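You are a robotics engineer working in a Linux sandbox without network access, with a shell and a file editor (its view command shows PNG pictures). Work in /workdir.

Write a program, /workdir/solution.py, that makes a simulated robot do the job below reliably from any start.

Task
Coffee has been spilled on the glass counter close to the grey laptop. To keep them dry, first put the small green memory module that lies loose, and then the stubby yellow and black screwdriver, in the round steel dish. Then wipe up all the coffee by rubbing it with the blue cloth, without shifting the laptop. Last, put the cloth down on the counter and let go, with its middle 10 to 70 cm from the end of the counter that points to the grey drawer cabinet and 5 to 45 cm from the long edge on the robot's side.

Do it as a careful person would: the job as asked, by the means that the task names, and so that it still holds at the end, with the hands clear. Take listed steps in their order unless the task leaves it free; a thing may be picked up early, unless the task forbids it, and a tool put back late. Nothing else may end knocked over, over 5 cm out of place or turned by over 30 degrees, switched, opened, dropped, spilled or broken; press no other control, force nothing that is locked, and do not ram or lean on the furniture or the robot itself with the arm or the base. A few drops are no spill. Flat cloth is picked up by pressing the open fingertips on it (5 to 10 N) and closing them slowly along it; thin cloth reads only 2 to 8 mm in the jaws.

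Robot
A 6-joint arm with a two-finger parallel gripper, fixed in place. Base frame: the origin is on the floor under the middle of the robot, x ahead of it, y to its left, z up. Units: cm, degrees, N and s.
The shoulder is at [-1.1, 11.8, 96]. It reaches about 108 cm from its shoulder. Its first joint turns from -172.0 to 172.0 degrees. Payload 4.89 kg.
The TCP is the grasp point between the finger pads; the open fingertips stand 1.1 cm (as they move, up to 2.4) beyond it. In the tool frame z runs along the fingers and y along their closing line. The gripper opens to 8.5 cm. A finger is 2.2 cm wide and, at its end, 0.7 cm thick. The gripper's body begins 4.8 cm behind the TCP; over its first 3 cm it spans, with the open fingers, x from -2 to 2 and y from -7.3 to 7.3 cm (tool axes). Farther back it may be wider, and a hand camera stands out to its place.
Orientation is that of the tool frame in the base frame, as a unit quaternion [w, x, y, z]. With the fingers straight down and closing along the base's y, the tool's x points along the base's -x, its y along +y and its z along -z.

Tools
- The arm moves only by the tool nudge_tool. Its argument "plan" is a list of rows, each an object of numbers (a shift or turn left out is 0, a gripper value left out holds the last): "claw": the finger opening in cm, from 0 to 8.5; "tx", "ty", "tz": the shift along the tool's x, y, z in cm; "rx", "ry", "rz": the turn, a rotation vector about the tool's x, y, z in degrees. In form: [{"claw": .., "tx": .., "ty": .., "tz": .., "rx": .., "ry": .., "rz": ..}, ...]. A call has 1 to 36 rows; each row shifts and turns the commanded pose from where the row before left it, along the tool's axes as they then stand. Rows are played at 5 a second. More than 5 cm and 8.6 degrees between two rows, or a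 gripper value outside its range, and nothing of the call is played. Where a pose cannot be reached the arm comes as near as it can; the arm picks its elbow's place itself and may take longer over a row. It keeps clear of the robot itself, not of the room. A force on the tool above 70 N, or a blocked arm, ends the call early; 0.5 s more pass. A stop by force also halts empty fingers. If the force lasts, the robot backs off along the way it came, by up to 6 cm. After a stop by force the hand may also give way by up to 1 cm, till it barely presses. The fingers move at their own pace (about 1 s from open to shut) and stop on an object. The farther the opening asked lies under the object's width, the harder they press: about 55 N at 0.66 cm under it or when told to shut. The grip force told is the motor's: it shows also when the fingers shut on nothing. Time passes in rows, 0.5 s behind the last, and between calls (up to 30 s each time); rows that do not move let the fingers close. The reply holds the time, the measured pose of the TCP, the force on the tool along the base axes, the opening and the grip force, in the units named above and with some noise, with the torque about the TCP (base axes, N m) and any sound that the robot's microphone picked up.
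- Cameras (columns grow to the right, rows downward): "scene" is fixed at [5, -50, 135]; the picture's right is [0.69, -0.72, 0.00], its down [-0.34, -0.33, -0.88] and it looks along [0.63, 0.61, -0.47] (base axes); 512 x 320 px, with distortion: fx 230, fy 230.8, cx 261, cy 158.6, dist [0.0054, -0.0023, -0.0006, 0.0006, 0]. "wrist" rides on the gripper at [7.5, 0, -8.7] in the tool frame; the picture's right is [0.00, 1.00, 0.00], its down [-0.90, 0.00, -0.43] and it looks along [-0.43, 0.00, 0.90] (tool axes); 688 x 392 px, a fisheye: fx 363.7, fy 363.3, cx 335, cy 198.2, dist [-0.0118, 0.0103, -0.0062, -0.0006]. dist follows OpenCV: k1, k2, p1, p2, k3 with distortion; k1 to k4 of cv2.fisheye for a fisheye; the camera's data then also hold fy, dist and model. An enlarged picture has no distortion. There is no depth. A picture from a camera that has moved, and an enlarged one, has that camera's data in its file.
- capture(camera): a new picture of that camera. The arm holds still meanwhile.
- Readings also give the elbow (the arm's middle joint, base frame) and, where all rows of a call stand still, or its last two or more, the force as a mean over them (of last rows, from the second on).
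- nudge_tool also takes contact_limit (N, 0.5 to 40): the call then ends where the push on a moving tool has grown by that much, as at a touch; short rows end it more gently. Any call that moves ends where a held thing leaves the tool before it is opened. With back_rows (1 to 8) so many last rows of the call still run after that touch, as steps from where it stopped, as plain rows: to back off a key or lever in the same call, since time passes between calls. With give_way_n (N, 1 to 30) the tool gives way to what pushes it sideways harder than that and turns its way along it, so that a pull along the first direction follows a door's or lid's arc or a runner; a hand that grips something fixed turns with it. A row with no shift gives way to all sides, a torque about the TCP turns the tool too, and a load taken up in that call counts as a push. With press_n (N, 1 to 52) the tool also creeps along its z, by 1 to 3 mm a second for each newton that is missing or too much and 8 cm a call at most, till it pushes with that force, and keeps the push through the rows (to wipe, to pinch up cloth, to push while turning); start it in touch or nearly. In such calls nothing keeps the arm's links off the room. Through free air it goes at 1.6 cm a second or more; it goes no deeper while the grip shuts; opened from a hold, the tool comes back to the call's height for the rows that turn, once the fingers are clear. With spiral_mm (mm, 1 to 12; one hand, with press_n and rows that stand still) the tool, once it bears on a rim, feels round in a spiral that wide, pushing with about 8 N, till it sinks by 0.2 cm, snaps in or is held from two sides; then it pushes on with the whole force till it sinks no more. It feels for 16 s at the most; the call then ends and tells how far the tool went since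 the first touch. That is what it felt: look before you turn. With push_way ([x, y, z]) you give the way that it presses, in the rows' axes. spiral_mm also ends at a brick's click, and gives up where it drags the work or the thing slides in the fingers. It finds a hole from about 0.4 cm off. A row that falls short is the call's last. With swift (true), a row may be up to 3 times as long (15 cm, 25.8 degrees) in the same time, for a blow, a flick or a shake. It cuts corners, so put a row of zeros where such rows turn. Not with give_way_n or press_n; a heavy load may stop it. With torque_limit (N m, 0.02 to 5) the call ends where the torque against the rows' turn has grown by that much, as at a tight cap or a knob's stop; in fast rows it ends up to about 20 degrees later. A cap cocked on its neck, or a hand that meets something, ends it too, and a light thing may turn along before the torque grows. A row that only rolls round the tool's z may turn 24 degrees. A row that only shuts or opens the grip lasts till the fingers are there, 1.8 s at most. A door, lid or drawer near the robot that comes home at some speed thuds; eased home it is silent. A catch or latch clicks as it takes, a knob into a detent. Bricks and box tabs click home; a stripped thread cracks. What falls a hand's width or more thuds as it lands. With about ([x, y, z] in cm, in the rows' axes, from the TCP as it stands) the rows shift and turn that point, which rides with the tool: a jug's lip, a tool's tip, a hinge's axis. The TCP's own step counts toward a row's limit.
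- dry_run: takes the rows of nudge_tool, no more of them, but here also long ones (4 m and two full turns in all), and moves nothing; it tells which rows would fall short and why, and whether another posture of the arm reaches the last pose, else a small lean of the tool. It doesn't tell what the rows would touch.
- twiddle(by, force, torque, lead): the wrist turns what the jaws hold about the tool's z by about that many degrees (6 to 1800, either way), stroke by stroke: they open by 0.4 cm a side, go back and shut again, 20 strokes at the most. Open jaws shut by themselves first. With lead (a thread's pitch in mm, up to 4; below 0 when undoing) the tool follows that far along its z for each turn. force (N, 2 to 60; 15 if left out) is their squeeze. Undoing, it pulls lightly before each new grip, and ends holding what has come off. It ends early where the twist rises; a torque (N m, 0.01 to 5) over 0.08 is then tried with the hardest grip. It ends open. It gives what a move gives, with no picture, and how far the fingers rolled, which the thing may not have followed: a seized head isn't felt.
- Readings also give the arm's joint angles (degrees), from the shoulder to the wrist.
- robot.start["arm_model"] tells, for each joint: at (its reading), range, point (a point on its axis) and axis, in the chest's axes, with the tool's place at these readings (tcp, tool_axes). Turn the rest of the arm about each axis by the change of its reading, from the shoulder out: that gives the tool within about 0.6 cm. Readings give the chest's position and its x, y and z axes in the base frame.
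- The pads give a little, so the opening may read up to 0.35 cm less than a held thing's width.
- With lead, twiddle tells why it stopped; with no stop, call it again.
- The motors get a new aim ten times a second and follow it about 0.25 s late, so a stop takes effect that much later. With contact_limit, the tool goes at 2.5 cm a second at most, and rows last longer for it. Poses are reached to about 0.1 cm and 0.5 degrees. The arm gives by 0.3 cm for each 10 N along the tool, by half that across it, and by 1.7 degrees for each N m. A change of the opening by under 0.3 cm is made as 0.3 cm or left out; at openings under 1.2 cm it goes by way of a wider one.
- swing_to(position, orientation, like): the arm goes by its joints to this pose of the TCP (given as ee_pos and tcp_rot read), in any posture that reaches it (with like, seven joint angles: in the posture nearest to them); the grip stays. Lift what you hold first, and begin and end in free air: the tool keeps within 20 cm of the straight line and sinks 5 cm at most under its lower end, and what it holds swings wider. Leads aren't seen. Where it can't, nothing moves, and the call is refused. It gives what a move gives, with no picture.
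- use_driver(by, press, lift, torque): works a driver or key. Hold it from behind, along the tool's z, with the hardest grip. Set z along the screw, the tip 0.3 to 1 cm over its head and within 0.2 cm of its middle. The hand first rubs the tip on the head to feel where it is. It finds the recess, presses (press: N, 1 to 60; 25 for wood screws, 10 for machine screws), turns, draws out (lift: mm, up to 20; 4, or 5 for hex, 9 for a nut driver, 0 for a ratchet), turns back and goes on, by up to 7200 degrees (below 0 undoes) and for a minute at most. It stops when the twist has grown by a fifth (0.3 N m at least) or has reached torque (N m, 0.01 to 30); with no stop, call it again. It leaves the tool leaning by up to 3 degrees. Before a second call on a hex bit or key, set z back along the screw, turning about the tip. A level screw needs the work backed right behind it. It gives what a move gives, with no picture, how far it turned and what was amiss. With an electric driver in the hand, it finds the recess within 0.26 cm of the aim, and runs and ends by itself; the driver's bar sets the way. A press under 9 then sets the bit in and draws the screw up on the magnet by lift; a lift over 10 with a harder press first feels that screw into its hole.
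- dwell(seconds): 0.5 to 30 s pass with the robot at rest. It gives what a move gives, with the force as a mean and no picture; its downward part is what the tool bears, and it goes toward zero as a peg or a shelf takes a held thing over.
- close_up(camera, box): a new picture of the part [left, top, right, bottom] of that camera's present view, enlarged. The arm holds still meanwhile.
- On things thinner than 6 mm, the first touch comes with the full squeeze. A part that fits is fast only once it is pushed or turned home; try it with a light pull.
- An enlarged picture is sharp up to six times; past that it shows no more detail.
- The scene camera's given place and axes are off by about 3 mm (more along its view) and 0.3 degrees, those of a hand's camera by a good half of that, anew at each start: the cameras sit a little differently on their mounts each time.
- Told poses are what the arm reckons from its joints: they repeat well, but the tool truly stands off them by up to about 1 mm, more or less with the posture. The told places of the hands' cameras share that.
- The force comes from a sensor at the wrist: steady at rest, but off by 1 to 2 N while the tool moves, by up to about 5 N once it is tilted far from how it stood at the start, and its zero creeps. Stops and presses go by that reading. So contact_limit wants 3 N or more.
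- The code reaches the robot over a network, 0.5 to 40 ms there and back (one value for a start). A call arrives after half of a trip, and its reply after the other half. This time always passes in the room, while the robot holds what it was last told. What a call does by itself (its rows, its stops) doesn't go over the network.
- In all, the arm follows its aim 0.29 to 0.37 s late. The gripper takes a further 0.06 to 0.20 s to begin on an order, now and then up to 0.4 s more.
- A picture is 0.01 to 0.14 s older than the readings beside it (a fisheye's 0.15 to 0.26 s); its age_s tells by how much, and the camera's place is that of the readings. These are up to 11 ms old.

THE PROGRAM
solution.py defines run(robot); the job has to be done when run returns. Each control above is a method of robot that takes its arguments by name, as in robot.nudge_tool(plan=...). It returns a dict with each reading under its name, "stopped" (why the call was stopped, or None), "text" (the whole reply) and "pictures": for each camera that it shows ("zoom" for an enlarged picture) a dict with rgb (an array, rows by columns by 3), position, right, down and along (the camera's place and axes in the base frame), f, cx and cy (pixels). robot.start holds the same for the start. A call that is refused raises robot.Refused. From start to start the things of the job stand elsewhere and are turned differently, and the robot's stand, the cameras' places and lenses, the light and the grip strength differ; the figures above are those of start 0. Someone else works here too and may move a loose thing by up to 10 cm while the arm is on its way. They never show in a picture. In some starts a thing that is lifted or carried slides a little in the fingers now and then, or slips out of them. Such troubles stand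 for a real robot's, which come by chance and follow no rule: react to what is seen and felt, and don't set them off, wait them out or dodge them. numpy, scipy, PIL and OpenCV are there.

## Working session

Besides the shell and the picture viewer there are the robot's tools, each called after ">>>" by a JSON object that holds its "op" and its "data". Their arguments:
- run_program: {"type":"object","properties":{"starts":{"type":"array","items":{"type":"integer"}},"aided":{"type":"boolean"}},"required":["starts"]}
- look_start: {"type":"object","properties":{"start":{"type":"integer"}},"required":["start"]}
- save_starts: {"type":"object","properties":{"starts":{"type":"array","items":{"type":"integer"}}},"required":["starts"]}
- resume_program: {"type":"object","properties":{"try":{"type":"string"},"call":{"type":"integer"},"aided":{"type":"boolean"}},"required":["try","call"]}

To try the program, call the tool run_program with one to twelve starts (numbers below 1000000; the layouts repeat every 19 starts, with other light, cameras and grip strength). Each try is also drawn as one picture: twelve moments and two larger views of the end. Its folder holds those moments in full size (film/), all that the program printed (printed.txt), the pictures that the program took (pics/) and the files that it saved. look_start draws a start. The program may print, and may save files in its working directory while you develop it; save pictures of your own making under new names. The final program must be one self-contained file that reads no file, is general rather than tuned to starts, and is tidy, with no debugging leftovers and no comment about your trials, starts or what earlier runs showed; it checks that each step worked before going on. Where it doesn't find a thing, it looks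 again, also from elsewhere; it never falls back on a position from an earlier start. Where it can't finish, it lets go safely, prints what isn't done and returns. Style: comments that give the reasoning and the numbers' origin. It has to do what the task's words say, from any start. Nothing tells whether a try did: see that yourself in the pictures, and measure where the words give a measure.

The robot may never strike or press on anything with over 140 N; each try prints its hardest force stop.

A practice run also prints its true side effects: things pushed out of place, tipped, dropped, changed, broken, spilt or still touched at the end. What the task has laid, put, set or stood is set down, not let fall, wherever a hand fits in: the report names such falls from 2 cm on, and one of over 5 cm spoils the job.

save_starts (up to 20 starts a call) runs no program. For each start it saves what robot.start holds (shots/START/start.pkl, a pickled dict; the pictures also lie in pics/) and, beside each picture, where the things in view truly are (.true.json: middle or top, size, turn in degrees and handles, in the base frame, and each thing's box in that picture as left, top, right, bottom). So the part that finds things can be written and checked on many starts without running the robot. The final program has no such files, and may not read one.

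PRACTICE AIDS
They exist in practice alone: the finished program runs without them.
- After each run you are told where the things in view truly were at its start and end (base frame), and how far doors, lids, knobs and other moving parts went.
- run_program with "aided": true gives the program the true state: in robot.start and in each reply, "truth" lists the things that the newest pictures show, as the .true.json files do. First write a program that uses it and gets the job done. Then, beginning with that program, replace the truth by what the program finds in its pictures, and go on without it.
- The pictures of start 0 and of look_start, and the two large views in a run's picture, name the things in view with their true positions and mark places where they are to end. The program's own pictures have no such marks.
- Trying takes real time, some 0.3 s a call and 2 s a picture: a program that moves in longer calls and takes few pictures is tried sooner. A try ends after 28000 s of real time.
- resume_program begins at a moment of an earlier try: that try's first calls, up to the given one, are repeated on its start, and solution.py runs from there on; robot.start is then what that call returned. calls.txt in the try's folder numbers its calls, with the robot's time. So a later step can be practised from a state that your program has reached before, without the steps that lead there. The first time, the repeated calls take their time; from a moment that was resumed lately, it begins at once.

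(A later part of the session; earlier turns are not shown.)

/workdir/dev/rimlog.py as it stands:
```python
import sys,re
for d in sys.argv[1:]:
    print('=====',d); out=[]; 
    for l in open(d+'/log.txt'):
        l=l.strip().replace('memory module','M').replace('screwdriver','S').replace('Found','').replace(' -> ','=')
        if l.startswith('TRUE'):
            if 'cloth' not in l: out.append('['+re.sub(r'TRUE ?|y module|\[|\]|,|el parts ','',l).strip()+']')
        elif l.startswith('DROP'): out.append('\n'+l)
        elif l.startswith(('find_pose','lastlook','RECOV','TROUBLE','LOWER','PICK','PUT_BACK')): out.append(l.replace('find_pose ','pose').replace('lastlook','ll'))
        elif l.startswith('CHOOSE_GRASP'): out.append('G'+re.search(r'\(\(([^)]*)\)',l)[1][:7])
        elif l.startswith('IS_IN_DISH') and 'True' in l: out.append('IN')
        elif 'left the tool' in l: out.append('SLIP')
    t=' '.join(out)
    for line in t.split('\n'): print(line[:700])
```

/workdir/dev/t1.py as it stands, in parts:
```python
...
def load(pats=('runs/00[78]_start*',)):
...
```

>>> {"op": "run_program", "data": {"starts": [1,2,7,9,12,18], "aided": true}}

```text
start 1: the program ran to its end; ended at 502 s after 277 calls; force stops 0; side effects: screw dish was pushed out of place; picture: runs/024_start1/film.png
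truly, at the start (base frame, cm): eight gigabyte memory module middle [82.9, 24.2, 80.2], turned 6.0 degrees; steel parts dish middle [88.7, -23.6, 82.1], turned -157.0 degrees; stubby screwdriver middle [54.0, 27.9, 81.6], turned -132.0 degrees; cleaning cloth middle [69.2, 48.8, 80.1], its own corners [[57.4, 59.5, 80.1], [58.4, 37.7, 80.2], [80.4, 38.6, 80.1], [79.4, 60.3, 80.2]], 100% lying open; left counter top top [70.0, 51.0, 80.0], turned -90.0 degrees
truly, at the end (base frame, cm): eight gigabyte memory module middle [58.6, 23.0, 81.6], turned 30.0 degrees; steel parts dish middle [57.1, 25.2, 82.1], turned 158.0 degrees; stubby screwdriver middle [55.8, 26.4, 82.3], turned -143.0 degrees; cleaning cloth middle [69.2, 48.8, 80.1], its own corners [[57.4, 59.5, 80.1], [58.4, 37.7, 80.2], [80.4, 38.6, 80.1], [79.4, 60.3, 80.2]], 100% lying open; left counter top top [70.0, 51.0, 80.0], turned -90.0 degrees; eject pin middle [49.8, 38.2, 80.0], turned -55.0 degrees; kitchen scale tare button middle [50.8, 66.9, 81.9], slid to -0.0 (shut 0.0, open 0.2); adapter box middle [78.5, 36.0, 65.5], turned -92.0 degrees; adapter box middle [78.0, 24.0, 65.5], turned -88.0 degrees; laptop screw middle [53.1, -7.2, 80.3], turned -55.0 degrees; pen middle [86.0, 57.0, 80.5], turned -20.0 degrees; mouse box middle [67.0, 57.0, 63.2], turned -88.0 degrees; kitchen scale middle [59.0, 73.0, 80.9], turned -86.0 degrees
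truly, parts that move: laptop lid turns from 0 (shut) to 135 (open) degrees: -0 at the start, -0 to -0 on the way, -0 at the end; disc tray slides from 0 (shut) to 115 (open) mm: 0 at the start, 0 to 0 on the way, 0 at the end; kitchen scale tare button slides from 0 (shut) to 2 (open) mm: -0 at the start, -0 to -0 on the way, -0 at the end; eject key slides from 0 (shut) to 1 (open) mm: -0 at the start, -0 to -0 on the way, -0 at the end; spray bottle trigger turns from 0 (shut) to 20 (open) degrees: -0 at the start, -0 to -0 on the way, -0 at the end

start 2: the program ran to its end; ended at 455 s after 234 calls; force stops 0; side effects: stubby screwdriver was let fall 2 cm into its place; picture: runs/024_start2/film.png
truly, at the start (base frame, cm): eight gigabyte memory module middle [54.8, 29.8, 80.2], turned 124.0 degrees; steel parts dish middle [80.9, -25.0, 82.1], turned 176.0 degrees; stubby screwdriver middle [66.2, 27.8, 81.6], turned -70.0 degrees; cleaning cloth middle [64.2, 48.8, 80.1], its own corners [[52.4, 59.4, 80.1], [53.4, 37.7, 80.2], [75.4, 38.6, 80.1], [74.4, 60.3, 80.2]], 100% lying open; left counter top top [65.0, 51.0, 80.0], turned -90.0 degrees; service cover middle [42.7, -26.3, 82.7], turned -85.0 degrees; base cover middle [50.3, -27.3, 82.7], turned -85.0 degrees; laptop middle [50.4, -27.3, 81.6], turned -85.0 degrees; laptop lid middle [50.3, -27.3, 80.5], turned to -0.0 degrees (shut 0.0, open 135.0); tester screwdriver middle [53.7, -51.9, 80.9], turned -177.0 degrees
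truly, at the end (base frame, cm): eight gigabyte memory module middle [83.4, -25.7, 81.6], turned -110.0 degrees; steel parts dish middle [80.9, -24.9, 82.1], turned 173.0 degrees; stubby screwdriver middle [80.3, -24.0, 83.0], turned 69.0 degrees; cleaning cloth middle [64.2, 48.8, 80.1], its own corners [[52.4, 59.4, 80.1], [53.4, 37.7, 80.2], [75.4, 38.6, 80.1], [74.4, 60.3, 80.2]], 100% lying open; left counter top top [65.0, 51.0, 80.0], turned -90.0 degrees; rear middle screw middle [58.5, -21.7, 82.2], turned -69.0 degrees; rear left corner screw middle [60.0, -10.0, 82.2], turned -82.0 degrees; base cover middle [50.3, -27.3, 82.7], turned -85.0 degrees; adapter box middle [74.8, -24.5, 65.5], turned -92.0 degrees; adapter box middle [73.3, -12.6, 65.5], turned -89.0 degrees; laptop lid middle [50.3, -27.3, 80.5], turned to -0.0 degrees (shut 0.0, open 135.0); laptop middle [50.4, -27.3, 81.6], turned -85.0 degrees; adapter box middle [73.9, -0.2, 65.5], turned -88.0 degrees; disc tray middle [103.0, -45.7, 80.5], slid to 0.0 (shut 0.0, open 11.5); adapter box middle [70.0, -38.0, 64.0], turned -87.0 degrees; optical drive middle [105.6, -45.0, 80.5], turned -90.0 degrees
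truly, parts that move: laptop lid turns from 0 (shut) to 135 (open) degrees: -0 at the start, -0 to -0 on the way, -0 at the end; spray bottle trigger turns from 0 (shut) to 20 (open) degrees: -0 at the start, -0 to -0 on the way, -0 at the end; kitchen scale tare button slides from 0 (shut) to 2 (open) mm: -0 at the start, -0 to -0 on the way, -0 at the end; disc tray slides from 0 (shut) to 115 (open) mm: 0 at the start, 0 to 0 on the way, 0 at the end; eject key slides from 0 (shut) to 1 (open) mm: -0 at the start, -0 to -0 on the way, -0 at the end

start 7: the program ran to its end; ended at 603 s after 302 calls; force stops 0; side effects: none; picture: runs/024_start7/film.png
truly, at the start (base frame, cm): eight gigabyte memory module middle [82.1, 14.0, 80.2], turned -97.0 degrees; steel parts dish middle [88.6, -38.5, 82.1], turned -43.0 degrees; stubby screwdriver middle [64.4, -0.2, 81.6], turned -51.0 degrees; cleaning cloth middle [69.2, 43.8, 80.1], its own corners [[57.4, 54.4, 80.1], [58.4, 32.7, 80.2], [80.4, 33.6, 80.1], [79.4, 55.3, 80.2]], 100% lying open; left counter top top [70.0, 46.0, 80.0], turned -90.0 degrees; service cover middle [47.7, -31.3, 82.7], turned -85.0 degrees; laptop middle [55.4, -32.3, 81.6], turned -85.0 degrees; base cover middle [55.3, -32.3, 82.7], turned -85.0 degrees; laptop lid middle [55.3, -32.3, 80.5], turned to -0.0 degrees (shut 0.0, open 135.0)
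truly, at the end (base frame, cm): eight gigabyte memory module middle [89.7, -36.3, 81.6], turned 144.0 degrees; steel parts dish middle [87.8, -38.4, 82.1], turned -51.0 degrees; stubby screwdriver middle [86.4, -39.9, 83.1], turned 157.0 degrees; cleaning cloth middle [69.2, 43.8, 80.1], its own corners [[57.4, 54.4, 80.1], [58.4, 32.7, 80.2], [80.4, 33.6, 80.1], [79.4, 55.3, 80.2]], 100% lying open; left counter top top [70.0, 46.0, 80.0], turned -90.0 degrees; rear middle screw middle [63.5, -26.7, 82.2], turned -69.0 degrees; base cover middle [55.3, -32.3, 82.7], turned -85.0 degrees; rear left corner screw middle [65.0, -15.0, 82.2], turned -82.0 degrees; adapter box middle [79.8, -29.5, 65.5], turned -92.0 degrees; laptop middle [55.4, -32.3, 81.6], turned -85.0 degrees; laptop lid middle [55.3, -32.3, 80.5], turned to -0.0 degrees (shut 0.0, open 135.0); disc tray middle [108.0, -50.7, 80.5], slid to 0.0 (shut 0.0, open 11.5); adapter box middle [78.3, -17.6, 65.5], turned -89.0 degrees; optical drive middle [110.5, -50.0, 80.5], turned -90.0 degrees; adapter box middle [75.0, -43.0, 64.0], turned -87.0 degrees; service cover middle [47.7, -31.3, 82.7], turned -85.0 degrees
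truly, parts that move: laptop lid turns from 0 (shut) to 135 (open) degrees: -0 at the start, -0 to -0 on the way, -0 at the end; kitchen scale tare button slides from 0 (shut) to 2 (open) mm: -0 at the start, -0 to -0 on the way, -0 at the end; spray bottle trigger turns from 0 (shut) to 20 (open) degrees: -0 at the start, -0 to -0 on the way, -0 at the end; disc tray slides from 0 (shut) to 115 (open) mm: 0 at the start, 0 to 0 on the way, 0 at the end; eject key slides from 0 (shut) to 1 (open) mm: -0 at the start, -0 to -0 on the way, -0 at the end

start 9: the program ran to its end; ended at 431 s after 236 calls; force stops 0; side effects: stubby screwdriver was let fall 3 cm into its place; picture: runs/024_start9/film.png
truly, at the start (base frame, cm): eight gigabyte memory module middle [66.0, 11.5, 80.2], turned -169.0 degrees; steel parts dish middle [80.5, -21.7, 82.1], turned -79.0 degrees; stubby screwdriver middle [52.3, 12.2, 81.6], turned 24.0 degrees; cleaning cloth middle [64.2, 43.8, 80.1], its own corners [[52.4, 54.4, 80.1], [53.4, 32.7, 80.2], [75.4, 33.6, 80.1], [74.4, 55.3, 80.2]], 100% lying open; left counter top top [65.0, 46.0, 80.0], turned -90.0 degrees
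truly, at the end (base frame, cm): eight gigabyte memory module middle [83.5, -22.6, 81.6], turned -117.0 degrees; steel parts dish middle [80.5, -21.7, 82.1], turned -79.0 degrees; stubby screwdriver middle [82.8, -19.0, 82.3], turned -37.0 degrees; cleaning cloth middle [64.2, 43.8, 80.1], its own corners [[52.4, 54.4, 80.1], [53.4, 32.7, 80.2], [75.4, 33.6, 80.1], [74.4, 55.3, 80.2]], 100% lying open; rear left corner screw middle [60.0, -15.0, 82.2], turned -82.0 degrees; adapter box middle [73.3, -17.6, 65.5], turned -89.0 degrees; adapter box middle [73.9, -5.2, 65.5], turned -88.0 degrees; adapter box middle [74.8, -29.5, 65.5], turned -92.0 degrees; adapter box middle [74.9, 6.8, 65.5], turned -93.0 degrees; base cover middle [50.3, -32.3, 82.7], turned -85.0 degrees; laptop lid middle [50.3, -32.3, 80.5], turned to -0.0 degrees (shut 0.0, open 135.0); laptop middle [50.4, -32.3, 81.6], turned -85.0 degrees; drive case box middle [55.7, -15.7, 62.5], turned -89.0 degrees; hub box middle [56.6, -2.2, 62.7], turned -95.0 degrees; adapter box middle [73.0, 19.0, 65.5], turned -88.0 degrees
truly, parts that move: spray bottle trigger turns from 0 (shut) to 20 (open) degrees: -0 at the start, -0 to -0 on the way, -0 at the end; kitchen scale tare button slides from 0 (shut) to 2 (open) mm: -0 at the start, -0 to -0 on the way, -0 at the end; laptop lid turns from 0 (shut) to 135 (open) degrees: -0 at the start, -0 to -0 on the way, -0 at the end; disc tray slides from 0 (shut) to 115 (open) mm: 0 at the start, 0 to 0 on the way, 0 at the end; eject key slides from 0 (shut) to 1 (open) mm: -0 at the start, -0 to -0 on the way, -0 at the end

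start 12: the program ran to its end; ended at 486 s after 263 calls; force stops 0; side effects: stubby screwdriver was let fall 3 cm into its place; picture: runs/024_start12/film.png
truly, at the start (base frame, cm): eight gigabyte memory module middle [80.7, 11.8, 80.2], turned -86.0 degrees; steel parts dish middle [95.0, -12.6, 82.1], turned -131.0 degrees; stubby screwdriver middle [58.1, 13.4, 81.6], turned 177.0 degrees; cleaning cloth middle [74.2, 43.8, 80.1], its own corners [[62.4, 54.5, 80.1], [63.4, 32.7, 80.2], [85.4, 33.6, 80.1], [84.4, 55.3, 80.2]], 100% lying open; left counter top top [75.0, 46.0, 80.0], turned -90.0 degrees; service cover middle [52.7, -31.3, 82.7], turned -85.0 degrees; base cover middle [60.3, -32.3, 82.7], turned -85.0 degrees
truly, at the end (base frame, cm): eight gigabyte memory module middle [95.7, -15.4, 81.6], turned 173.0 degrees; steel parts dish middle [95.0, -12.6, 82.1], turned -131.0 degrees; stubby screwdriver middle [93.5, -12.4, 82.3], turned -17.0 degrees; cleaning cloth middle [74.2, 43.8, 80.1], its own corners [[62.4, 54.5, 80.1], [63.4, 32.7, 80.2], [85.4, 33.6, 80.1], [84.4, 55.3, 80.2]], 100% lying open; left counter top top [75.0, 46.0, 80.0], turned -90.0 degrees; rear left corner screw middle [70.0, -14.9, 82.2], turned -82.0 degrees; adapter box middle [83.9, -5.2, 65.5], turned -87.0 degrees; adapter box middle [83.3, -17.6, 65.5], turned -89.0 degrees; adapter box middle [84.9, 6.8, 65.5], turned -93.0 degrees; adapter box middle [84.8, -29.5, 65.5], turned -92.0 degrees; base cover middle [60.3, -32.3, 82.7], turned -85.0 degrees; adapter box middle [83.0, 19.0, 65.5], turned -88.0 degrees; hub box middle [66.6, -2.2, 62.7], turned -95.0 degrees; laptop lid middle [60.3, -32.3, 80.5], turned to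 -0.0 degrees (shut 0.0, open 135.0); drive case box middle [65.7, -15.7, 62.5], turned -89.0 degrees; laptop middle [60.4, -32.3, 81.6], turned -85.0 degrees
truly, parts that move: laptop lid turns from 0 (shut) to 135 (open) degrees: -0 at the start, -0 to -0 on the way, -0 at the end; kitchen scale tare button slides from 0 (shut) to 2 (open) mm: -0 at the start, -0 to -0 on the way, -0 at the end; spray bottle trigger turns from 0 (shut) to 20 (open) degrees: -0 at the start, -0 to -0 on the way, -0 at the end; disc tray slides from 0 (shut) to 115 (open) mm: 0 at the start, 0 to 0 on the way, 0 at the end; eject key slides from 0 (shut) to 1 (open) mm: -0 at the start, -0 to -0 on the way, -0 at the end

start 18: the program ran to its end; ended at 573 s after 293 calls; force stops 0; side effects: none; picture: runs/024_start18/film.png
truly, at the start (base frame, cm): eight gigabyte memory module middle [61.6, 12.3, 80.2], turned -99.0 degrees; steel parts dish middle [86.8, -4.4, 82.1], turned 179.0 degrees; stubby screwdriver middle [47.1, 14.6, 81.6], turned -143.0 degrees; cleaning cloth middle [64.2, 43.8, 80.1], its own corners [[52.4, 54.5, 80.1], [53.4, 32.7, 80.2], [75.4, 33.6, 80.1], [74.4, 55.3, 80.2]], 100% lying open; left counter top top [65.0, 46.0, 80.0], turned -90.0 degrees
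truly, at the end (base frame, cm): eight gigabyte memory module middle [78.1, -7.1, 81.5], turned 99.0 degrees; steel parts dish middle [86.8, -4.4, 82.1], turned 179.0 degrees; stubby screwdriver middle [86.6, -4.3, 82.4], turned 2.0 degrees; cleaning cloth middle [64.2, 43.8, 80.1], its own corners [[52.4, 54.5, 80.1], [53.4, 32.7, 80.2], [75.4, 33.6, 80.1], [74.4, 55.3, 80.2]], 100% lying open; left counter top top [65.0, 46.0, 80.0], turned -90.0 degrees; rear left corner screw middle [60.0, -14.9, 82.2], turned -82.0 degrees; adapter box middle [74.9, 6.8, 65.5], turned -93.0 degrees; adapter box middle [73.9, -5.2, 65.5], turned -87.0 degrees; laptop screw middle [69.7, -26.9, 80.2], turned -30.0 degrees; adapter box middle [73.0, 19.0, 65.5], turned -88.0 degrees; adapter box middle [73.3, -17.6, 65.5], turned -89.0 degrees; hub box middle [56.6, -2.2, 62.7], turned -95.0 degrees; adapter box middle [73.5, 31.0, 65.5], turned -92.0 degrees
truly, parts that move: laptop lid turns from 0 (shut) to 135 (open) degrees: -0 at the start, -0 to -0 on the way, -0 at the end; spray bottle trigger turns from 0 (shut) to 20 (open) degrees: -0 at the start, -0 to -0 on the way, -0 at the end; kitchen scale tare button slides from 0 (shut) to 2 (open) mm: -0 at the start, -0 to -0 on the way, -0 at the end; disc tray slides from 0 (shut) to 115 (open) mm: 0 at the start, 0 to 0 on the way, 0 at the end
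memory module 1 TROUBLE the memory module was not found
```

```bash
cd /workdir; python3 dev/rimlog.py runs/024_start* | sed -e 's/poseS=/S=/g; s/poseM=/M=/g; s/PUT_BACK=None/PB/g; s/PICK //g' | grep -E "^(DROP|=====)" | cut -c1-430
```

```text
===== runs/024_start1
DROP r8.4 rel77 [emor 81.6 -14.4 80.2 69.0 0] M=(81.84,-14.19,69,s0.94,rise-0.14,p1,r9) G0,2,3.0 M=(81.71,-14.12,69,s0.87) M=Hold(M,0,2) SLIP PB RECOVERED 33s M=(81.87,-14.00,64,s0.93,rise0.00,p-6,r7) G0,2,3.0 M=(81.74,-13.97,63,s0.87) M=Hold(M,0,2) 
DROP r7.4 rel66 [emor 81.8 -20.3 80.2 71.0 0] M=(82.22,-20.12,73,s0.81,rise-0.40,p-6,r4) G90,1.40 M=(82.07,-20.09,72,s0.81) M=Hold(M,90,1.4) [emor 91.6 -24.2 85.0 74.0 0] LOWER=1.40 [emor 91.6 -24.2 81.6 74.0 0] M=(92.05,-24.09,76,s0.91,rise1.13,p-6,r8) IN RECOVERED 51s M=(92.07,-24.03,72,s0.90,rise1.12,p2,r10) IN G0,0,3.4 S=(55.47,29.79,-131,s0.88) S=Hold(S,0,0) 
DROP r6.0 rel62 [S 85.1 -21.1 83.8 -171.0 104] S=(87.54,-20.43,183,s0.87,rise1.67,p-14,r0) G90,1.70 S=(87.43,-20.55,184,s0.88,rise1.67,p-14,r0) S=Hold(S,90,1.7) SLIP LOWER=-0.05 PB RECOVERED 37s [S 76.4 -13.8 81.4 -146.0 78] G0,0,3.4 S=(78.33,-12.24,-152,s0.90) S=Hold(S,0,0) 
DROP r5.7 rel-11 [S 83.7 -19.6 85.5 145.0 87] S=(85.55,-20.28,136,s0.84,rise1.92,p-47,r0) G0,0,3.4 S=(85.54,-20.37,137,s0.81,rise1.92,p-47,r0) S=Hold(S,0,0) LOWER=-0.13 PB RECOVERED 42s [S 52.3 25.3 81.4 -121.0 78] G0,0,3.4 S=(53.45,27.46,-127,s0.86) S=Hold(S,0,0) 
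DROP r6.2 rel49 [S 82.6 -24.0 85.2 -133.0 113] S=(84.08,-22.46,-139,s0.89,rise1.97,p-44,r0) G0,4.50, S=(84.17,-22.29,-139,s0.87,rise1.97,p-44,r0) S=Hold(S,0,4.5) LOWER=4.37 PB RECOVERED 40s [emor 58.6 22.8 81.6 28.0 0] [l parts dish 57.2 25.1 82.1 157.0 0] [S 53.6 24.2 83.3 -124.0 175] G0,0,3.4 S=(55.61,27.32,-126,s0.95) S=Hold(S,0,0) 
DROP r6.0 rel16 [S 85.0 -10.1 81.4 131.0 78] S=(86.91,-11.57,123,s0.94,rise-0.16,p9,r0) G0,0,3.4 S=(86.70,-11.52,123,s0.88) S=Hold(S,0,0) [S 87.7 -23.1 86.4 -112.0 78] LOWER=3.57 PB [S 55.8 26.4 82.3 -143.0 166] S=(57.99,28.02,-143,s0.88,rise0.89,p8,r0) IN RECOVERED 77s S=(57.96,28.08,-143,s0.91,rise0.83,p9,r0) IN
===== runs/024_start12
DROP r7.7 rel-51 M=(84.55,-15.41,-79,s0.95,rise0.05,p1,r-3) G90,0,6. M=(84.59,-15.40,-79,s0.96) M=Hold(M,90,0) LOWER=-0.01 PB RECOVERED 40s [emor 80.8 11.5 80.2 -176.0 180] G0,0,3.0 M=(80.81,11.27,3,s0.94) M=None [emor 75.9 4.3 80.2 173.0 180] G0,0,3.0 M=(75.95,4.08,-7,s0.94) M=Hold(M,0,0) 
DROP r7.7 rel-10 [emor 87.8 -8.2 82.9 139.0 123] M=(87.99,-8.21,137,s0.85,rise2.79,p59,r2) G0,-2,3. M=(87.89,-8.24,138,s0.90,rise2.79,p59,r2) M=Hold(M,0,-2) LOWER=-0.08 PB [emor 80.8 12.5 80.2 -86.0 180] G0,-2,3. M=(80.82,12.38,94,s0.87) M=Hold(M,0,-2) [emor 95.6 -15.2 85.1 172.0 180] LOWER=1.39 [emor 95.4 -15.1 81.6 172.0 180] M=(95.48,-15.37,-9,s0.89,rise1.40,p2,r4) IN RECOVERED 86s M=(95.42,-15.31,-9,s0.89,rise1.52,p3,r8) I
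DROP r5.9 rel53 [S 90.9 -12.7 83.5 -171.0 157] S=(93.31,-12.59,188,s0.85,rise1.30,p-14,r0) G0,0,3.4 S=(93.34,-12.51,188,s0.91,rise1.30,p-14,r0) S=Hold(S,0,0) LOWER=-0.42 PB RECOVERED 39s [S 58.0 12.8 80.9 173.0 166] G0,0,3.4 S=(60.11,12.35,174,s0.86) S=Hold(S,0,0) 
DROP r5.0 rel-39 [S 89.7 -9.8 83.8 129.0 145] S=(91.19,-11.75,125,s0.86,rise1.77,p-17,r0) G0,4.50, S=(91.16,-12.00,122,s0.75,rise1.77,p-17,r0) S=Hold(S,0,4.5) LOWER=-0.22 PB RECOVERED 40s [S 56.9 11.4 81.4 152.0 100] G0,0,3.4 S=(58.80,10.17,160,s0.83) S=Hold(S,0,0) 
DROP r4.4 rel-73 [emor 95.7 -15.4 81.6 171.0 180] [S 90.6 -10.6 83.9 102.0 102] S=(91.09,-12.96,108,s0.85,rise1.61,p-15,r0) G90,-1.7 S=(91.08,-12.92,108,s0.90,rise1.61,p-15,r0) S=Hold(S,90,-1.7) LOWER=-0.15 PB RECOVERED 40s [S 60.8 15.1 81.4 73.0 100] G0,0,3.4 S=(60.17,13.03,80,s0.88) S=Hold(S,0,0) 
DROP r4.5 rel22 [S 93.5 -12.4 82.3 -17.0 154] S=(91.68,-12.02,-19,s0.86,rise0.77,p4,r0) IN RECOVERED 10s S=(91.67,-11.99,-20,s0.86,rise0.75,p5,r0) IN
===== runs/024_start18
DROP r8.2 rel-7 [emor 79.7 2.1 82.4 140.0 41] M=(79.48,2.01,139,s0.92,rise2.52,p45,r5) G0,0,3.0 M=(79.37,2.10,140,s0.91,rise2.52,p45,r5) M=Hold(M,0,0) LOWER=0.10 PB RECOVERED 40s [emor 61.9 13.1 80.2 -100.0 0] G0,0,3.0 M=(61.99,13.18,-100,s0.88) M=Hold(M,0,0) 
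DROP r7.8 rel-52 [emor 78.1 -7.1 81.5 99.0 90] M=(74.71,-9.50,-157,s0.20,rise4.80,p0,r-42) M=(81.44,-3.79,-90,s0.39,rise0.75,p20,r24) [emor 43.2 -39.0 81.9 -85.0 0] M=(85.10,-16.06,165,s0.41,rise-0.40,p-68,r-14) M=(85.08,-14.35,164,s0.43,rise-0.40,p-69,r-15) M=(74.02,-20.38,-26,s0.21,rise4.73,p-20,r60) M=(77.69,-7.36,95,s0.57,rise1.66,p10,r50) TROUBLE the M was not found G0,0,3.4 S=(48.91,15.83,-143,s0.89) S=Hold(S,0,0) 
DROP r5.5 rel-92 [S 83.4 -3.3 83.8 113.0 102] S=(84.04,-5.51,120,s0.85,rise1.83,p-14,r0) G0,0,3.4 S=(83.87,-5.43,120,s0.71,rise1.83,p-14,r0) S=None S=(83.94,-5.48,119,s0.84,rise1.94,p-13,r0) G90,-1.7 S=(84.14,-5.43,119,s0.90,rise1.94,p-13,r0) S=Hold(S,90,-1.7) LOWER=0.23 PB RECOVERED 72s [S 48.0 17.5 81.4 116.0 100] G0,0,3.4 S=(48.71,15.36,123,s0.85) S=Hold(S,0,0) 
DROP r5.0 rel-3 [S 82.8 -0.1 84.0 137.0 117] S=(84.31,-1.82,143,s0.85,rise1.98,p-18,r0) G0,0,3.4 S=(84.26,-1.82,144,s0.81,rise1.98,p-18,r0) S=Hold(S,0,0) LOWER=0.20 PB RECOVERED 40s [S 46.6 14.4 81.4 -145.0 100] G0,0,3.4 S=(48.49,15.62,-136,s0.86) S=Hold(S,0,0) 
DROP r5.5 rel-34 [S 81.0 -6.1 85.1 157.0 116] S=(69.57,-22.34,37,s0.56,rise-0.40,p-42,r0) S=(82.72,-7.07,-194,s0.87,rise2.15,p-41,r0) G0,4.50, S=(82.77,-6.99,-192,s0.81,rise2.15,p-41,r0) S=Hold(S,0,4.5) LOWER=0.18 PB RECOVERED 48s [S 43.9 14.6 81.3 -109.0 114] G0,0,3.4 S=(44.62,16.76,-115,s0.88) S=Hold(S,0,0) 
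DROP r5.7 rel67 [S 82.8 -1.4 83.5 -174.0 173] S=(85.12,-1.29,-173,s0.84,rise1.46,p-14,r0) G90,1.70 S=(84.85,-1.33,-173,s0.88,rise1.46,p-14,r0) S=Hold(S,90,1.7) LOWER=-0.31 PB [S 49.8 14.2 81.0 -42.0 154] G0,0,3.4 S=(48.00,15.42,-44,s0.88) S=Hold(S,0,0) [S 86.7 -4.4 85.8 2.0 154] LOWER=1.38 [S 86.6 -4.3 82.4 2.0 154] S=(84.43,-4.48,-0,s0.87,rise1.13,p5,r0) IN RECOVERED 84s S=(84.45,-4.52,-0,s0.86,rise0.98,p6,r0) IN
===== runs/024_start2
DROP r7.5 rel44 [emor 75.5 -19.4 81.4 -138.0 61] M=(75.63,-19.28,-136,s0.88,rise0.85,p2,r60) G90,-1.4 M=(75.66,-19.44,-137,s0.92,rise0.85,p2,r60) M=Hold(M,90,-1.4) LOWER=-0.42 PB RECOVERED 42s [emor 55.1 29.9 80.2 -146.0 0] G0,0,3.0 M=(55.22,29.90,-146,s0.91) M=Hold(M,0,0) 
DROP r7.7 rel37 [emor 77.4 -15.3 80.2 -142.0 0] M=(77.56,-15.15,-141,s0.93,rise-0.07,p-1,r-8) G90,0,6. M=(77.53,-15.15,-142,s0.87) M=Hold(M,90,0) [emor 83.0 -25.6 85.1 -108.0 0] LOWER=1.37 [emor 83.1 -25.5 81.6 -108.0 0] M=(83.34,-25.53,-106,s0.89,rise1.01,p7,r36) IN RECOVERED 47s M=(83.52,-25.49,-103,s0.87,rise0.60,p15,r38) IN G0,0,3.4 S=(65.61,29.84,-71,s0.92) S=Hold(S,0,0) 
DROP r5.4 rel70 [S 76.0 -23.3 84.2 -135.0 20] S=(77.73,-21.88,-139,s0.85,rise1.52,p-13,r0) G90,1.70 S=(77.72,-21.88,-138,s0.86,rise1.52,p-13,r0) S=Hold(S,90,1.7) LOWER=-0.17 PB RECOVERED 42s [S 67.6 30.7 81.6 27.0 0] G0,0,3.4 S=(65.66,29.77,28,s0.92) S=Hold(S,0,0) 
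DROP r5.6 rel-15 [S 78.3 -23.6 84.1 -47.0 22] S=(76.98,-21.96,-48,s0.88,rise3.01,p27,r0) G0,0,3.4 S=(77.03,-22.05,-47,s0.78,rise3.01,p27,r0) S=Hold(S,0,0) LOWER=-0.27 PB RECOVERED 42s [S 65.3 32.5 81.6 101.0 0] G0,0,3.4 S=(65.89,30.38,101,s0.90) S=Hold(S,0,0) 
DROP r5.5 rel43 [emor 83.4 -25.7 81.6 -110.0 0] [S 81.0 -24.5 82.3 47.0 154] S=(79.62,-26.10,47,s0.88,rise1.29,p5,r0) IN G0,0,3.4 S=(79.58,-26.10,45,s0.94,rise1.29,p5,r0) S=Hold(S,0,0) LOWER=-0.13 PB RECOVERED 42s [S 64.5 31.9 81.0 113.0 154] G0,0,3.4 S=(65.46,29.93,111,s0.91) S=Hold(S,0,0) 
DROP r5.3 rel62 [S 80.3 -24.0 83.0 69.0 0] S=(79.63,-26.05,69,s0.89,rise1.31,p5,r0) IN RECOVERED 11s S=(79.68,-26.08,69,s0.91,rise1.30,p5,r0) IN
===== runs/024_start7
DROP r8.3 rel6 [emor 81.3 -33.0 82.6 149.0 47] [emor 48.2 -39.0 81.9 -85.0 0] M=(80.96,-33.11,150,s0.91,rise2.73,p50,r6) G0,0,3.0 M=(80.97,-33.11,150,s0.89,rise2.73,p50,r6) M=Hold(M,0,0) LOWER=0.10 PB RECOVERED 42s [emor 79.0 18.9 80.2 -96.0 0] G0,0,3.0 M=(79.06,18.71,-96,s0.88) M=Hold(M,0,0) 
DROP r7.3 rel-50 [emor 82.9 -34.4 84.4 92.0 0] M=(82.59,-34.49,92,s0.90,rise4.34,p-2,r11) G0,0,3.0 M=(82.62,-34.27,92,s0.85,rise4.34,p-2,r11) M=Hold(M,0,0) LOWER=0.67 PB [emor 78.9 18.0 80.2 -96.0 0] [l parts dish 87.8 -38.4 82.1 -51.0 0] G0,0,3.0 M=(78.98,17.80,-96,s0.88) M=Hold(M,0,0) [emor 89.5 -36.2 84.9 155.0 1] LOWER=1.41 [emor 88.6 -36.1 81.6 154.0 0] M=(88.19,-36.21,153,s0.87,rise1.66,p-3,r5) IN RECOVERED 94s M=(88.21,
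DROP r5.8 rel23 [emor 89.5 -35.4 81.6 152.0 0] [S 86.4 -38.4 82.8 40.0 100] S=(84.31,-39.92,48,s0.87,rise1.76,p7,r0) IN G0,0,3.4 S=(84.54,-40.11,47,s0.93,rise1.76,p7,r0) S=Hold(S,0,0) LOWER=0.33 PB RECOVERED 42s [S 64.3 -0.9 81.4 -56.0 100] G0,0,3.4 S=(62.93,0.78,-48,s0.91) S=Hold(S,0,0) 
DROP r5.7 rel86 [S 87.4 -33.8 83.4 38.0 175] S=(85.18,-35.31,39,s0.86,rise2.02,p-12,r0) G90,-1.7 S=(85.30,-35.23,40,s0.87,rise2.02,p-12,r0) S=Hold(S,90,-1.7) LOWER=0.34 PB RECOVERED 41s [S 64.7 2.4 80.9 35.0 166] G0,0,3.4 S=(62.88,0.98,35,s0.93) S=Hold(S,0,0) 
DROP r5.9 rel60 [emor 89.8 -36.1 81.6 144.0 0] [S 87.3 -37.6 83.0 67.0 22] S=(85.98,-39.84,68,s0.87,rise1.75,p7,r0) IN G0,0,3.4 S=(86.27,-39.51,70,s0.91,rise1.75,p7,r0) S=Hold(S,0,0) LOWER=0.31 PB RECOVERED 43s [S 61.5 3.4 81.6 126.0 22] G0,0,3.4 S=(62.49,1.53,128,s0.90) S=Hold(S,0,0) 
DROP r5.7 rel48 [S 85.2 -33.5 84.4 149.0 46] S=(86.78,-34.81,142,s0.87,rise2.21,p-13,r0) G0,0,3.4 S=(86.86,-34.71,144,s0.90,rise2.21,p-13,r0) S=Hold(S,0,0) LOWER=0.20 PB [S 61.0 3.6 81.7 137.0 42] G0,0,3.4 S=(62.55,2.15,135,s0.90) S=Hold(S,0,0) [S 86.7 -39.9 86.4 157.0 43] LOWER=1.57 [S 86.4 -39.9 83.1 157.0 42] S=(88.51,-41.06,151,s0.89,rise1.24,p9,r0) IN RECOVERED 85s S=(88.57,-41.09,152,s0.89,rise1.16,p9,r0) IN
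===== runs/024_start9
DROP r8.0 rel17 [emor 74.5 -16.0 83.0 139.0 58] M=(74.28,-16.13,138,s0.91,rise2.84,p61,r4) G0,-2,3. M=(74.33,-16.02,140,s0.90,rise2.84,p61,r4) M=Hold(M,0,-2) LOWER=-0.12 PB RECOVERED 41s [emor 67.4 11.5 80.2 -170.0 0] G0,0,3.0 M=(67.35,11.25,-170,s0.91) M=Hold(M,0,0) 
DROP r8.5 rel33 [emor 71.2 -23.6 80.2 -73.0 0] M=(70.99,-23.70,-73,s0.90,rise0.04,p0,r-12) G90,0,6. M=(71.09,-23.79,-74,s0.87) M=Hold(M,90,0) [emor 82.5 -22.4 85.2 -106.0 0] LOWER=1.36 [emor 82.6 -22.4 81.6 -106.0 0] M=(82.69,-22.55,-106,s0.88,rise0.78,p2,r46) IN RECOVERED 50s M=(82.53,-22.54,-104,s0.89,rise1.13,p7,r-4) IN G0,0,3.4 S=(50.21,11.03,24,s0.88) S=Hold(S,0,0) 
DROP r4.6 rel17 [S 78.7 -22.6 82.3 -24.0 154] S=(76.64,-21.85,-27,s0.86,rise0.87,p6,r0) IN G0,4.50, S=(76.63,-21.90,-27,s0.92,rise0.87,p6,r0) S=Hold(S,0,4.5) LOWER=-0.59 PB RECOVERED 42s [S 52.4 12.0 81.0 26.0 154] G0,0,3.4 S=(50.37,10.87,24,s0.88) S=Hold(S,0,0) 
DROP r5.9 rel68 [emor 82.9 -22.4 81.6 -109.0 0] [S 80.7 -21.0 83.0 56.0 20] S=(79.28,-23.01,59,s0.88,rise1.21,p4,r0) IN G0,0,3.4 S=(79.52,-23.20,57,s0.94,rise1.21,p4,r0) S=Hold(S,0,0) LOWER=-0.22 PB RECOVERED 42s [S 52.8 12.3 81.6 24.0 22] G0,0,3.4 S=(50.69,11.05,26,s0.88) S=Hold(S,0,0) 
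DROP r5.3 rel-13 [S 80.6 -20.1 82.3 -67.0 166] S=(79.78,-18.22,-67,s0.86,rise1.08,p5,r0) IN G0,0,3.4 S=(79.72,-18.15,-66,s0.84,rise1.08,p5,r0) S=Hold(S,0,0) LOWER=-0.36 PB RECOVERED 39s [S 52.2 11.8 80.9 23.0 166] G0,0,3.4 S=(50.11,10.78,25,s0.88) S=Hold(S,0,0) 
DROP r4.3 rel41 [emor 83.5 -22.6 81.6 -117.0 0] [S 82.8 -19.0 82.3 -37.0 166] S=(81.00,-17.87,-38,s0.87,rise0.90,p5,r0) IN RECOVERED 10s S=(81.00,-17.99,-37,s0.88,rise0.86,p3,r0) IN
```

```bash
cd /workdir; n=$(grep -n "TRUE l parts dish \[5" runs/024_start1/log.txt | head -1 | cut -d: -f1); sed -n "$((n-26)),$((n))p" runs/024_start1/log.txt | cut -c1-150
```

```text
    #196 picture
  find_pose screwdriver -> Found(84.08,-22.46,-139,s0.89,rise1.97,p-44,r0)
  find_leaning screwdriver -> Found(84.08,-22.46,-139,s0.89,rise1.97,p-44,r0)
  find_dish -> Found(88.93,-23.41,0,s0.75)
  IS_IN_DISH screwdriver -> False
    #197 dry every row is in reach
  CHOOSE_GRASP screwdriver -> ((0,4.50,0.60,2.40),Pose([ 81.7 -24.6  87.5],[41.  0. -0.]))
    #198 t363 n12 [81.58, -24.61, 93.49] F [0.4, -0.3, -0.2] w 2.35 0.0 
    #199 picture
  find_pose screwdriver -> Found(84.17,-22.29,-139,s0.87,rise1.97,p-44,r0)
    #200 t364 n3 [81.74, -24.35, 92.43] F [0.0, 0.4, -0.2] w 2.35 0.1 
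    #201 t368 n17 [81.74, -24.38, 88.23] F [0.1, 0.1, 0.1] w 2.35 0.0 
    #202 t371 n4 [81.72, -24.46, 88.39] F [-0.4, -1.7, 2.8] w 0.59 51.3 
  PICK screwdriver -> Hold(screwdriver,0,4.5)
    #203 t372 n6 [81.75, -24.41, 91.7] F [0.7, -0.4, -1.1] w 0.59 51.8 
  ROUTE -> [63.47  3.01]
    #204 t380 n33 [54.18, 28.21, 92.04] F [1.4, -2.8, 0.6] w 0.59 51.5 
    #205 t381 n23 [54.25, 28.12, 91.37] F [0.9, -1.6, 1.9] w 0.59 50.6 stopped in row 6: the force on the tool changed by as much as was asked; the co
  LOWER -> 4.37
    #206 t383 n4 [54.19, 28.23, 91.27] F [0.2, 0.3, 0.1] w 1.6 0.1 
    #207 t385 n7 [54.2, 28.18, 98.32] F [0.0, 0.0, -0.9] w 1.6 0.1 
  PUT_BACK -> None
  RECOVERED 40s
    #208 t387 n4 [54.21, 28.19, 98.32] F [0.1, 0.3, -0.7] w 8.48 0.1 
    #209 t389 n5 [53.87, 28.77, 96.95] F [0.6, -0.1, -0.1] w 8.48 0.1 
      TRUE emory module [58.6, 22.8, 81.6] 28.0 0 
      TRUE l parts dish [57.2, 25.1, 82.1] 157.0 0 
```

```bash
cd /workdir; cp -r src src_v4; sed -n 120,262p src/p3_job.py; awk 'length>112{print FILENAME": "FNR": "length}' src/*.py; python3 -m pyflakes --version 2>/dev/null
```

```text
        self.rise(LOOK_HEIGHT)
        pictures = []
        for outward, sideways in offsets:
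            spot = xy + outward * heading(direction) + sideways * heading(direction + 90)
            self.arm.move(self.within_reach(spot, height, (direction, lean, 0)))
            pictures.append(self.picture())
        return pictures

    def look_at(self, xy, sideways=(0,)):
        self.arm.set_claw(8.5)      # wide open, the fingers hide least
        return self.views(xy, LOOK_HEIGHT, 0, [(-2, offset) for offset in sideways])

    def locate_dish(self):
        """Look where the dish was last; failing that, search the whole counter."""
        for attempt in range(3):
            last = find_dish(self.survey(), self.z, *AREA) if attempt else self.dish
            found = find_dish(self.look_at(last.xy), self.z, last.xy - SEARCH, last.xy + SEARCH)
            if found.score > GOOD_DISH:
                self.dish = found
                return
        raise Trouble("the dish was not found")

    def locate(self, kind):
        """Look where the thing was last; failing that, search the whole counter. Returns the
        pictures that show it. After a slip it may lean on the dish or lie on the laptop: where
        that may be so, two more views tell its height and tilt."""
        for attempt in range(3):
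            last = find_thing(kind, self.survey(), self.z, *AREA) if attempt else self.things[kind]
            pictures = self.look_at(last.xy)
            found = find_thing(kind, pictures, self.z, last.xy - SEARCH - 3, last.xy + SEARCH + 3)
            if found.score < GOOD_MATCH or self.room(kind, found.xy) < 5:
                pictures += self.look_at(last.xy if found.score < GOOD_MATCH else found.xy, (-6, 6))
                found = find_leaning(kind, pictures, self.z, found.xy, 2.5)
                if found.score < GOOD_MATCH:
                    found = find_leaning(kind, pictures, self.z, last.xy, 7.0)
            if found.score > GOOD_MATCH:
                self.things[kind] = found
                return pictures
        raise Trouble(f"the {kind.name} was not found")

    def is_in_dish(self, kind):
        """Find the thing anew, and tell whether all of it lies within the rim, low in the dish."""
        pictures = self.locate(kind)
        found = self.things[kind]
        if np.linalg.norm(found.xy - self.dish.xy) > DISH_RIM + SEARCH:
            return False
        dish = find_dish(pictures, self.z, found.xy - SEARCH, found.xy + SEARCH)
        if dish.score < GOOD_DISH:
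            return False
        self.dish = dish
        radii = np.linalg.norm(underside(kind, found, self.z)[:, :2] - dish.xy, axis=1)
        return radii.max() < DISH_RIM and found.rise < DISH_FLOOR_HEIGHT + 1.2

    # ------------------------------------------------------------ module and screwdriver
    def room(self, kind, points):
        """Distance of points from all that stands in the way of gripping this thing."""
        other = SCREWDRIVER if kind is MODULE else MODULE
        return np.minimum(self.clearance(points), distance_from(other, self.things[other], points))

    def grasp_pose(self, kind, grip, angles):
        """The open fingers astride the thing, their lowest corner level with its underside."""
        middle = base_frame(kind, self.things[kind], self.z, (*grip.shift * heading(grip.turn), kind.middle))
        turn = rotation(angles)
        above = -turn.apply(fingertips(grip.opening))[:, 2].min() - kind.middle
        fingers = turn.apply([0, 0, 1])
        return Pose(middle + fingers * above / fingers[2], np.array(angles, float))

    def finger_room(self, kind, grip, pose):
        """The room round the open fingers, from their tips up to the height of the rim."""
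        depth = self.z + DISH_HEIGHT - (pose.position[2] - tip_length(grip.opening) + max(kind.tip_gap, 0))
        if depth < 0:
            return np.inf
        corners = np.vstack([fingertips(grip.opening), fingertips(grip.opening, depth)])
        corners = (rotation(pose.angles).apply(corners) + pose.position)[:, :2]
        room = self.room(kind, corners).min()
        if self.things[kind].rise:      # it may lean on the rim from inside, or lie on the laptop
            room = max(room, DISH_RIM - np.linalg.norm(corners - self.dish.xy, axis=1).max(), -1.0)
        return room

    def choose_grasp(self, kind):
        """The most upright grasp that is in reach, has room for the fingers and has not just
        failed. Tipping the fingers outward adds about 0.4 cm of reach for each degree."""
        found = self.things[kind]
        outward, _ = self.arm.outward(found.xy)
        options = []
        for grip, tilt in product(kind.grips, range(0, 33, 4)):
            off = wrap(2 * (found.yaw + grip.turn - outward)) / 2      # the camera stays inboard
            lean, roll = tilt * heading(-off)
            pose = self.grasp_pose(kind, grip, (outward + off, lean, np.clip(roll, -kind.max_roll, kind.max_roll)))
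            failures = sum(old == grip and np.linalg.norm(xy - found.xy) < 1.5 for old, xy in self.failures)
            cost = tilt + grip.turn / 5 + 8 * abs(grip.shift) + 60 * failures
            options.append((cost + 50 * max(0.8 - self.finger_room(kind, grip, pose), 0), grip, pose))
        for _, grip, pose in sorted(options, key=lambda option: option[0]):
            if self.arm.reaches(backed(pose, 6), pose):
                return grip, pose
        raise Trouble(f"the {kind.name} is out of reach")

    def pick(self, kind):
        """Grip the thing where it was just seen. Returns the hold, or None if that failed."""
        arm = self.arm
        grip, pose = self.choose_grasp(kind)
        arm.move(backed(pose, 10), backed(pose, 6), claw=grip.opening)
        # A last look, lined up as for the grip, trims the aim and shows if it has been moved.
        before = self.things[kind]
        found = find_pose(kind, [self.picture()], self.z, before, (1.5, 1.5, 0, 12, 0, 0), 600)
        if found.score < GOOD_MATCH:
            return None
        self.things[kind] = found
        pose = self.grasp_pose(kind, grip, pose.angles + [found.yaw - before.yaw, 0, 0])
        arm.move(backed(pose, 5))

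        # The fingertips come forward as they close, so the hand stands back by that much.
        stand_back = tip_length(grip.width) - tip_length(grip.opening) + 0.03
        touched = arm.feel(backed(pose, stand_back + kind.tip_gap))
        height = arm.pose.position[2] - pose.position[2]
        if height < kind.tip_limit:
            if touched:
                arm.move(backed(arm.pose, stand_back))
            arm.set_claw(grip.width - 0.5)      # 30 to 40 N
            if arm.grips(grip.width, 0.45):
                if touched and kind is MODULE and not found.rise:
                    self.z += height      # a touch tells the glass's height better than pictures
                self.homes.setdefault(kind, (found.xy, pose.angles))
                points = underside(kind, found, self.z) - arm.pose.position
                return Hold(kind, grip, orientation(arm.now).inv().apply(points))
            arm.set_claw(grip.opening)
        self.failures.append((grip, found.xy))
        arm.move(backed(arm.pose, 6), step=1.5)
        return None

    def draw_out(self, kind):
        """Slide the thing out from under the dish's overhanging wall, or lifting would shift that."""
        found = self.things[kind]
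        tucked = DISH_RIM + 0.7 - distance_from(kind, found, self.dish.xy)
        if tucked > 0:
            away = heading(bearing(found.xy - self.dish.xy))
            self.arm.move(shifted(self.arm.pose, [*tucked * away, 0.2]), step=1.0)

    def held_points(self):
        return orientation(self.arm.now).apply(self.hold.points) + self.arm.pose.position

    def still_held(self):
        return self.arm.grips(self.hold.grip.width, 0.6)
src/p1_see.py: 129: 114
src/p1_see.py: 291: 113
src/p1_see.py: 347: 113
src/p1_see.py: 356: 115
src/p3_job.py: 208: 115
src/p3_job.py: 484: 113
```

```bash
cd /workdir; echo first surveys; for d in runs/02[0-4]_*; do grep -m2 "find_thing" $d/log.txt | sed -E 's/.*,s([0-9.]+).*/\1/' | tr '\n' ' '; done; echo; for d in runs/022_start16 runs/022_start2 runs/024_start18; do echo $d; awk '/DROP/{b=""} {b=b"\n"$0} /TROUBLE the mem/{print b}' $d/log.txt | grep find_thing; done; python3 - <<'E'
import json,glob
seen={}
for f in glob.glob('/workdir/shots/*/pics/*.true.json')+glob.glob('/workdir/start0/pics/*.true.json'):
    d=json.load(open(f)); d=d if isinstance(d,list) else d.get('things',d.get('truth',[]))
    for t in d:
        z=t.get('foot_top_z')
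        if z and z[1]>88 and z[0]>70: seen.setdefault(t['name'],[]).append((*(t.get('centre') or t.get('top'))[:2],z[1]))
import numpy as np
for k,v in seen.items(): v=np.array(v); print(k,len(v),v.min(0),v.max(0))
E
```

```text
first surveys
0.85 0.87 0.80 0.88 0.87 0.88 0.77 0.86 0.85 0.87 0.76 0.87 0.83 0.87 0.71 0.84 0.80 0.85 0.76 0.89 0.86 0.88 0.88 0.88 0.77 0.87 0.77 0.90 0.84 0.84 0.87 0.89 0.84 0.87 0.80 0.87 0.78 0.87 0.77 0.90 0.83 0.84 0.87 0.89 0.85 0.86 0.84 0.88 0.77 0.87 0.77 0.90 0.84 0.84 0.87 0.89 0.84 0.86 0.85 0.88 0.78 0.87 0.80 0.87 0.83 0.84 0.86 0.89 0.73 0.85 0.85 0.88 
runs/022_start16
  find_thing memory module -> Found(77.45,0.99,-172,s0.35)
  find_thing memory module -> Found(42.60,-23.90,-84,s0.41)
  find_thing memory module -> Found(53.25,-10.20,-176,s0.25)
  find_thing memory module -> Found(69.65,74.90,94,s0.37)
  find_thing memory module -> Found(69.70,76.30,94,s0.35)
runs/022_start2
  find_thing memory module -> Found(74.47,-23.67,-180,s0.63)
  find_thing memory module -> Found(74.15,-23.87,172,s0.62)
  find_thing memory module -> Found(64.15,75.50,94,s0.37)
  find_thing memory module -> Found(64.80,76.65,94,s0.36)
  find_thing memory module -> Found(80.10,-39.85,130,s0.38)
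  find_thing memory module -> Found(81.35,-40.80,178,s0.42)
runs/024_start18
  find_thing memory module -> Found(72.21,-9.59,-180,s0.37)
  find_thing memory module -> Found(84.55,-20.50,6,s0.40)
  find_thing memory module -> Found(83.20,-14.85,90,s0.37)
  find_thing memory module -> Found(78.90,-7.15,100,s0.42)
  find_thing memory module -> Found(71.80,-18.55,0,s0.37)
```

```bash
cd /workdir; ls shots | head -3; ls shots/0 shots/0/pics 2>/dev/null; f=$(find . -name "*scene*.true.json" | head -1); echo $f; python3 - <<E
import json
d=json.load(open("$f")); print(type(d), list(d)[:5] if isinstance(d,dict) else '')
d=d if isinstance(d,list) else [v for v in d.values() if isinstance(v,list)][0]
for t in d:
    c=t.get('centre') or t.get('top') or t.get('middle'); s=t.get('size')
    if c and s and c[2]>70 and c[2]+s[2]/2>87: print(t['name'],c,s)
E
```

```text
0
1
10
shots/0:
pics
start.pkl

shots/0/pics:
000_scene.json
000_scene.png
000_scene.true.json
000_wrist.json
000_wrist.png
000_wrist.true.json
./shots/3/pics/000_scene.true.json
<class 'dict'> ['time_s', 'things']Traceback (most recent call last):
  File "<stdin>", line 6, in <module>
IndexError: list index out of range
```

```bash
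cd /workdir; python3 - <<'E'
import json
d=json.load(open("shots/0/pics/000_scene.true.json"))['things']
items=d.items() if isinstance(d,dict) else [(t['name'],t) for t in d]
for n,t in items:
    z=t.get('foot_top_z')
    if z and z[1]>86: print(n,t.get('centre') or t.get('top'),t.get('size'),z)
print(list(items)[0])
E
```

```text
('eight gigabyte memory module', {'name': 'eight gigabyte memory module', 'centre': [61.7, 27.6, 80.2], 'size': [6.8, 3.0, 0.4], 'yaw': -23.0, 'tilt': 0, 'foot_top_z': [80.0, 80.4], 'box': [218, 164, 232, 169]})
```

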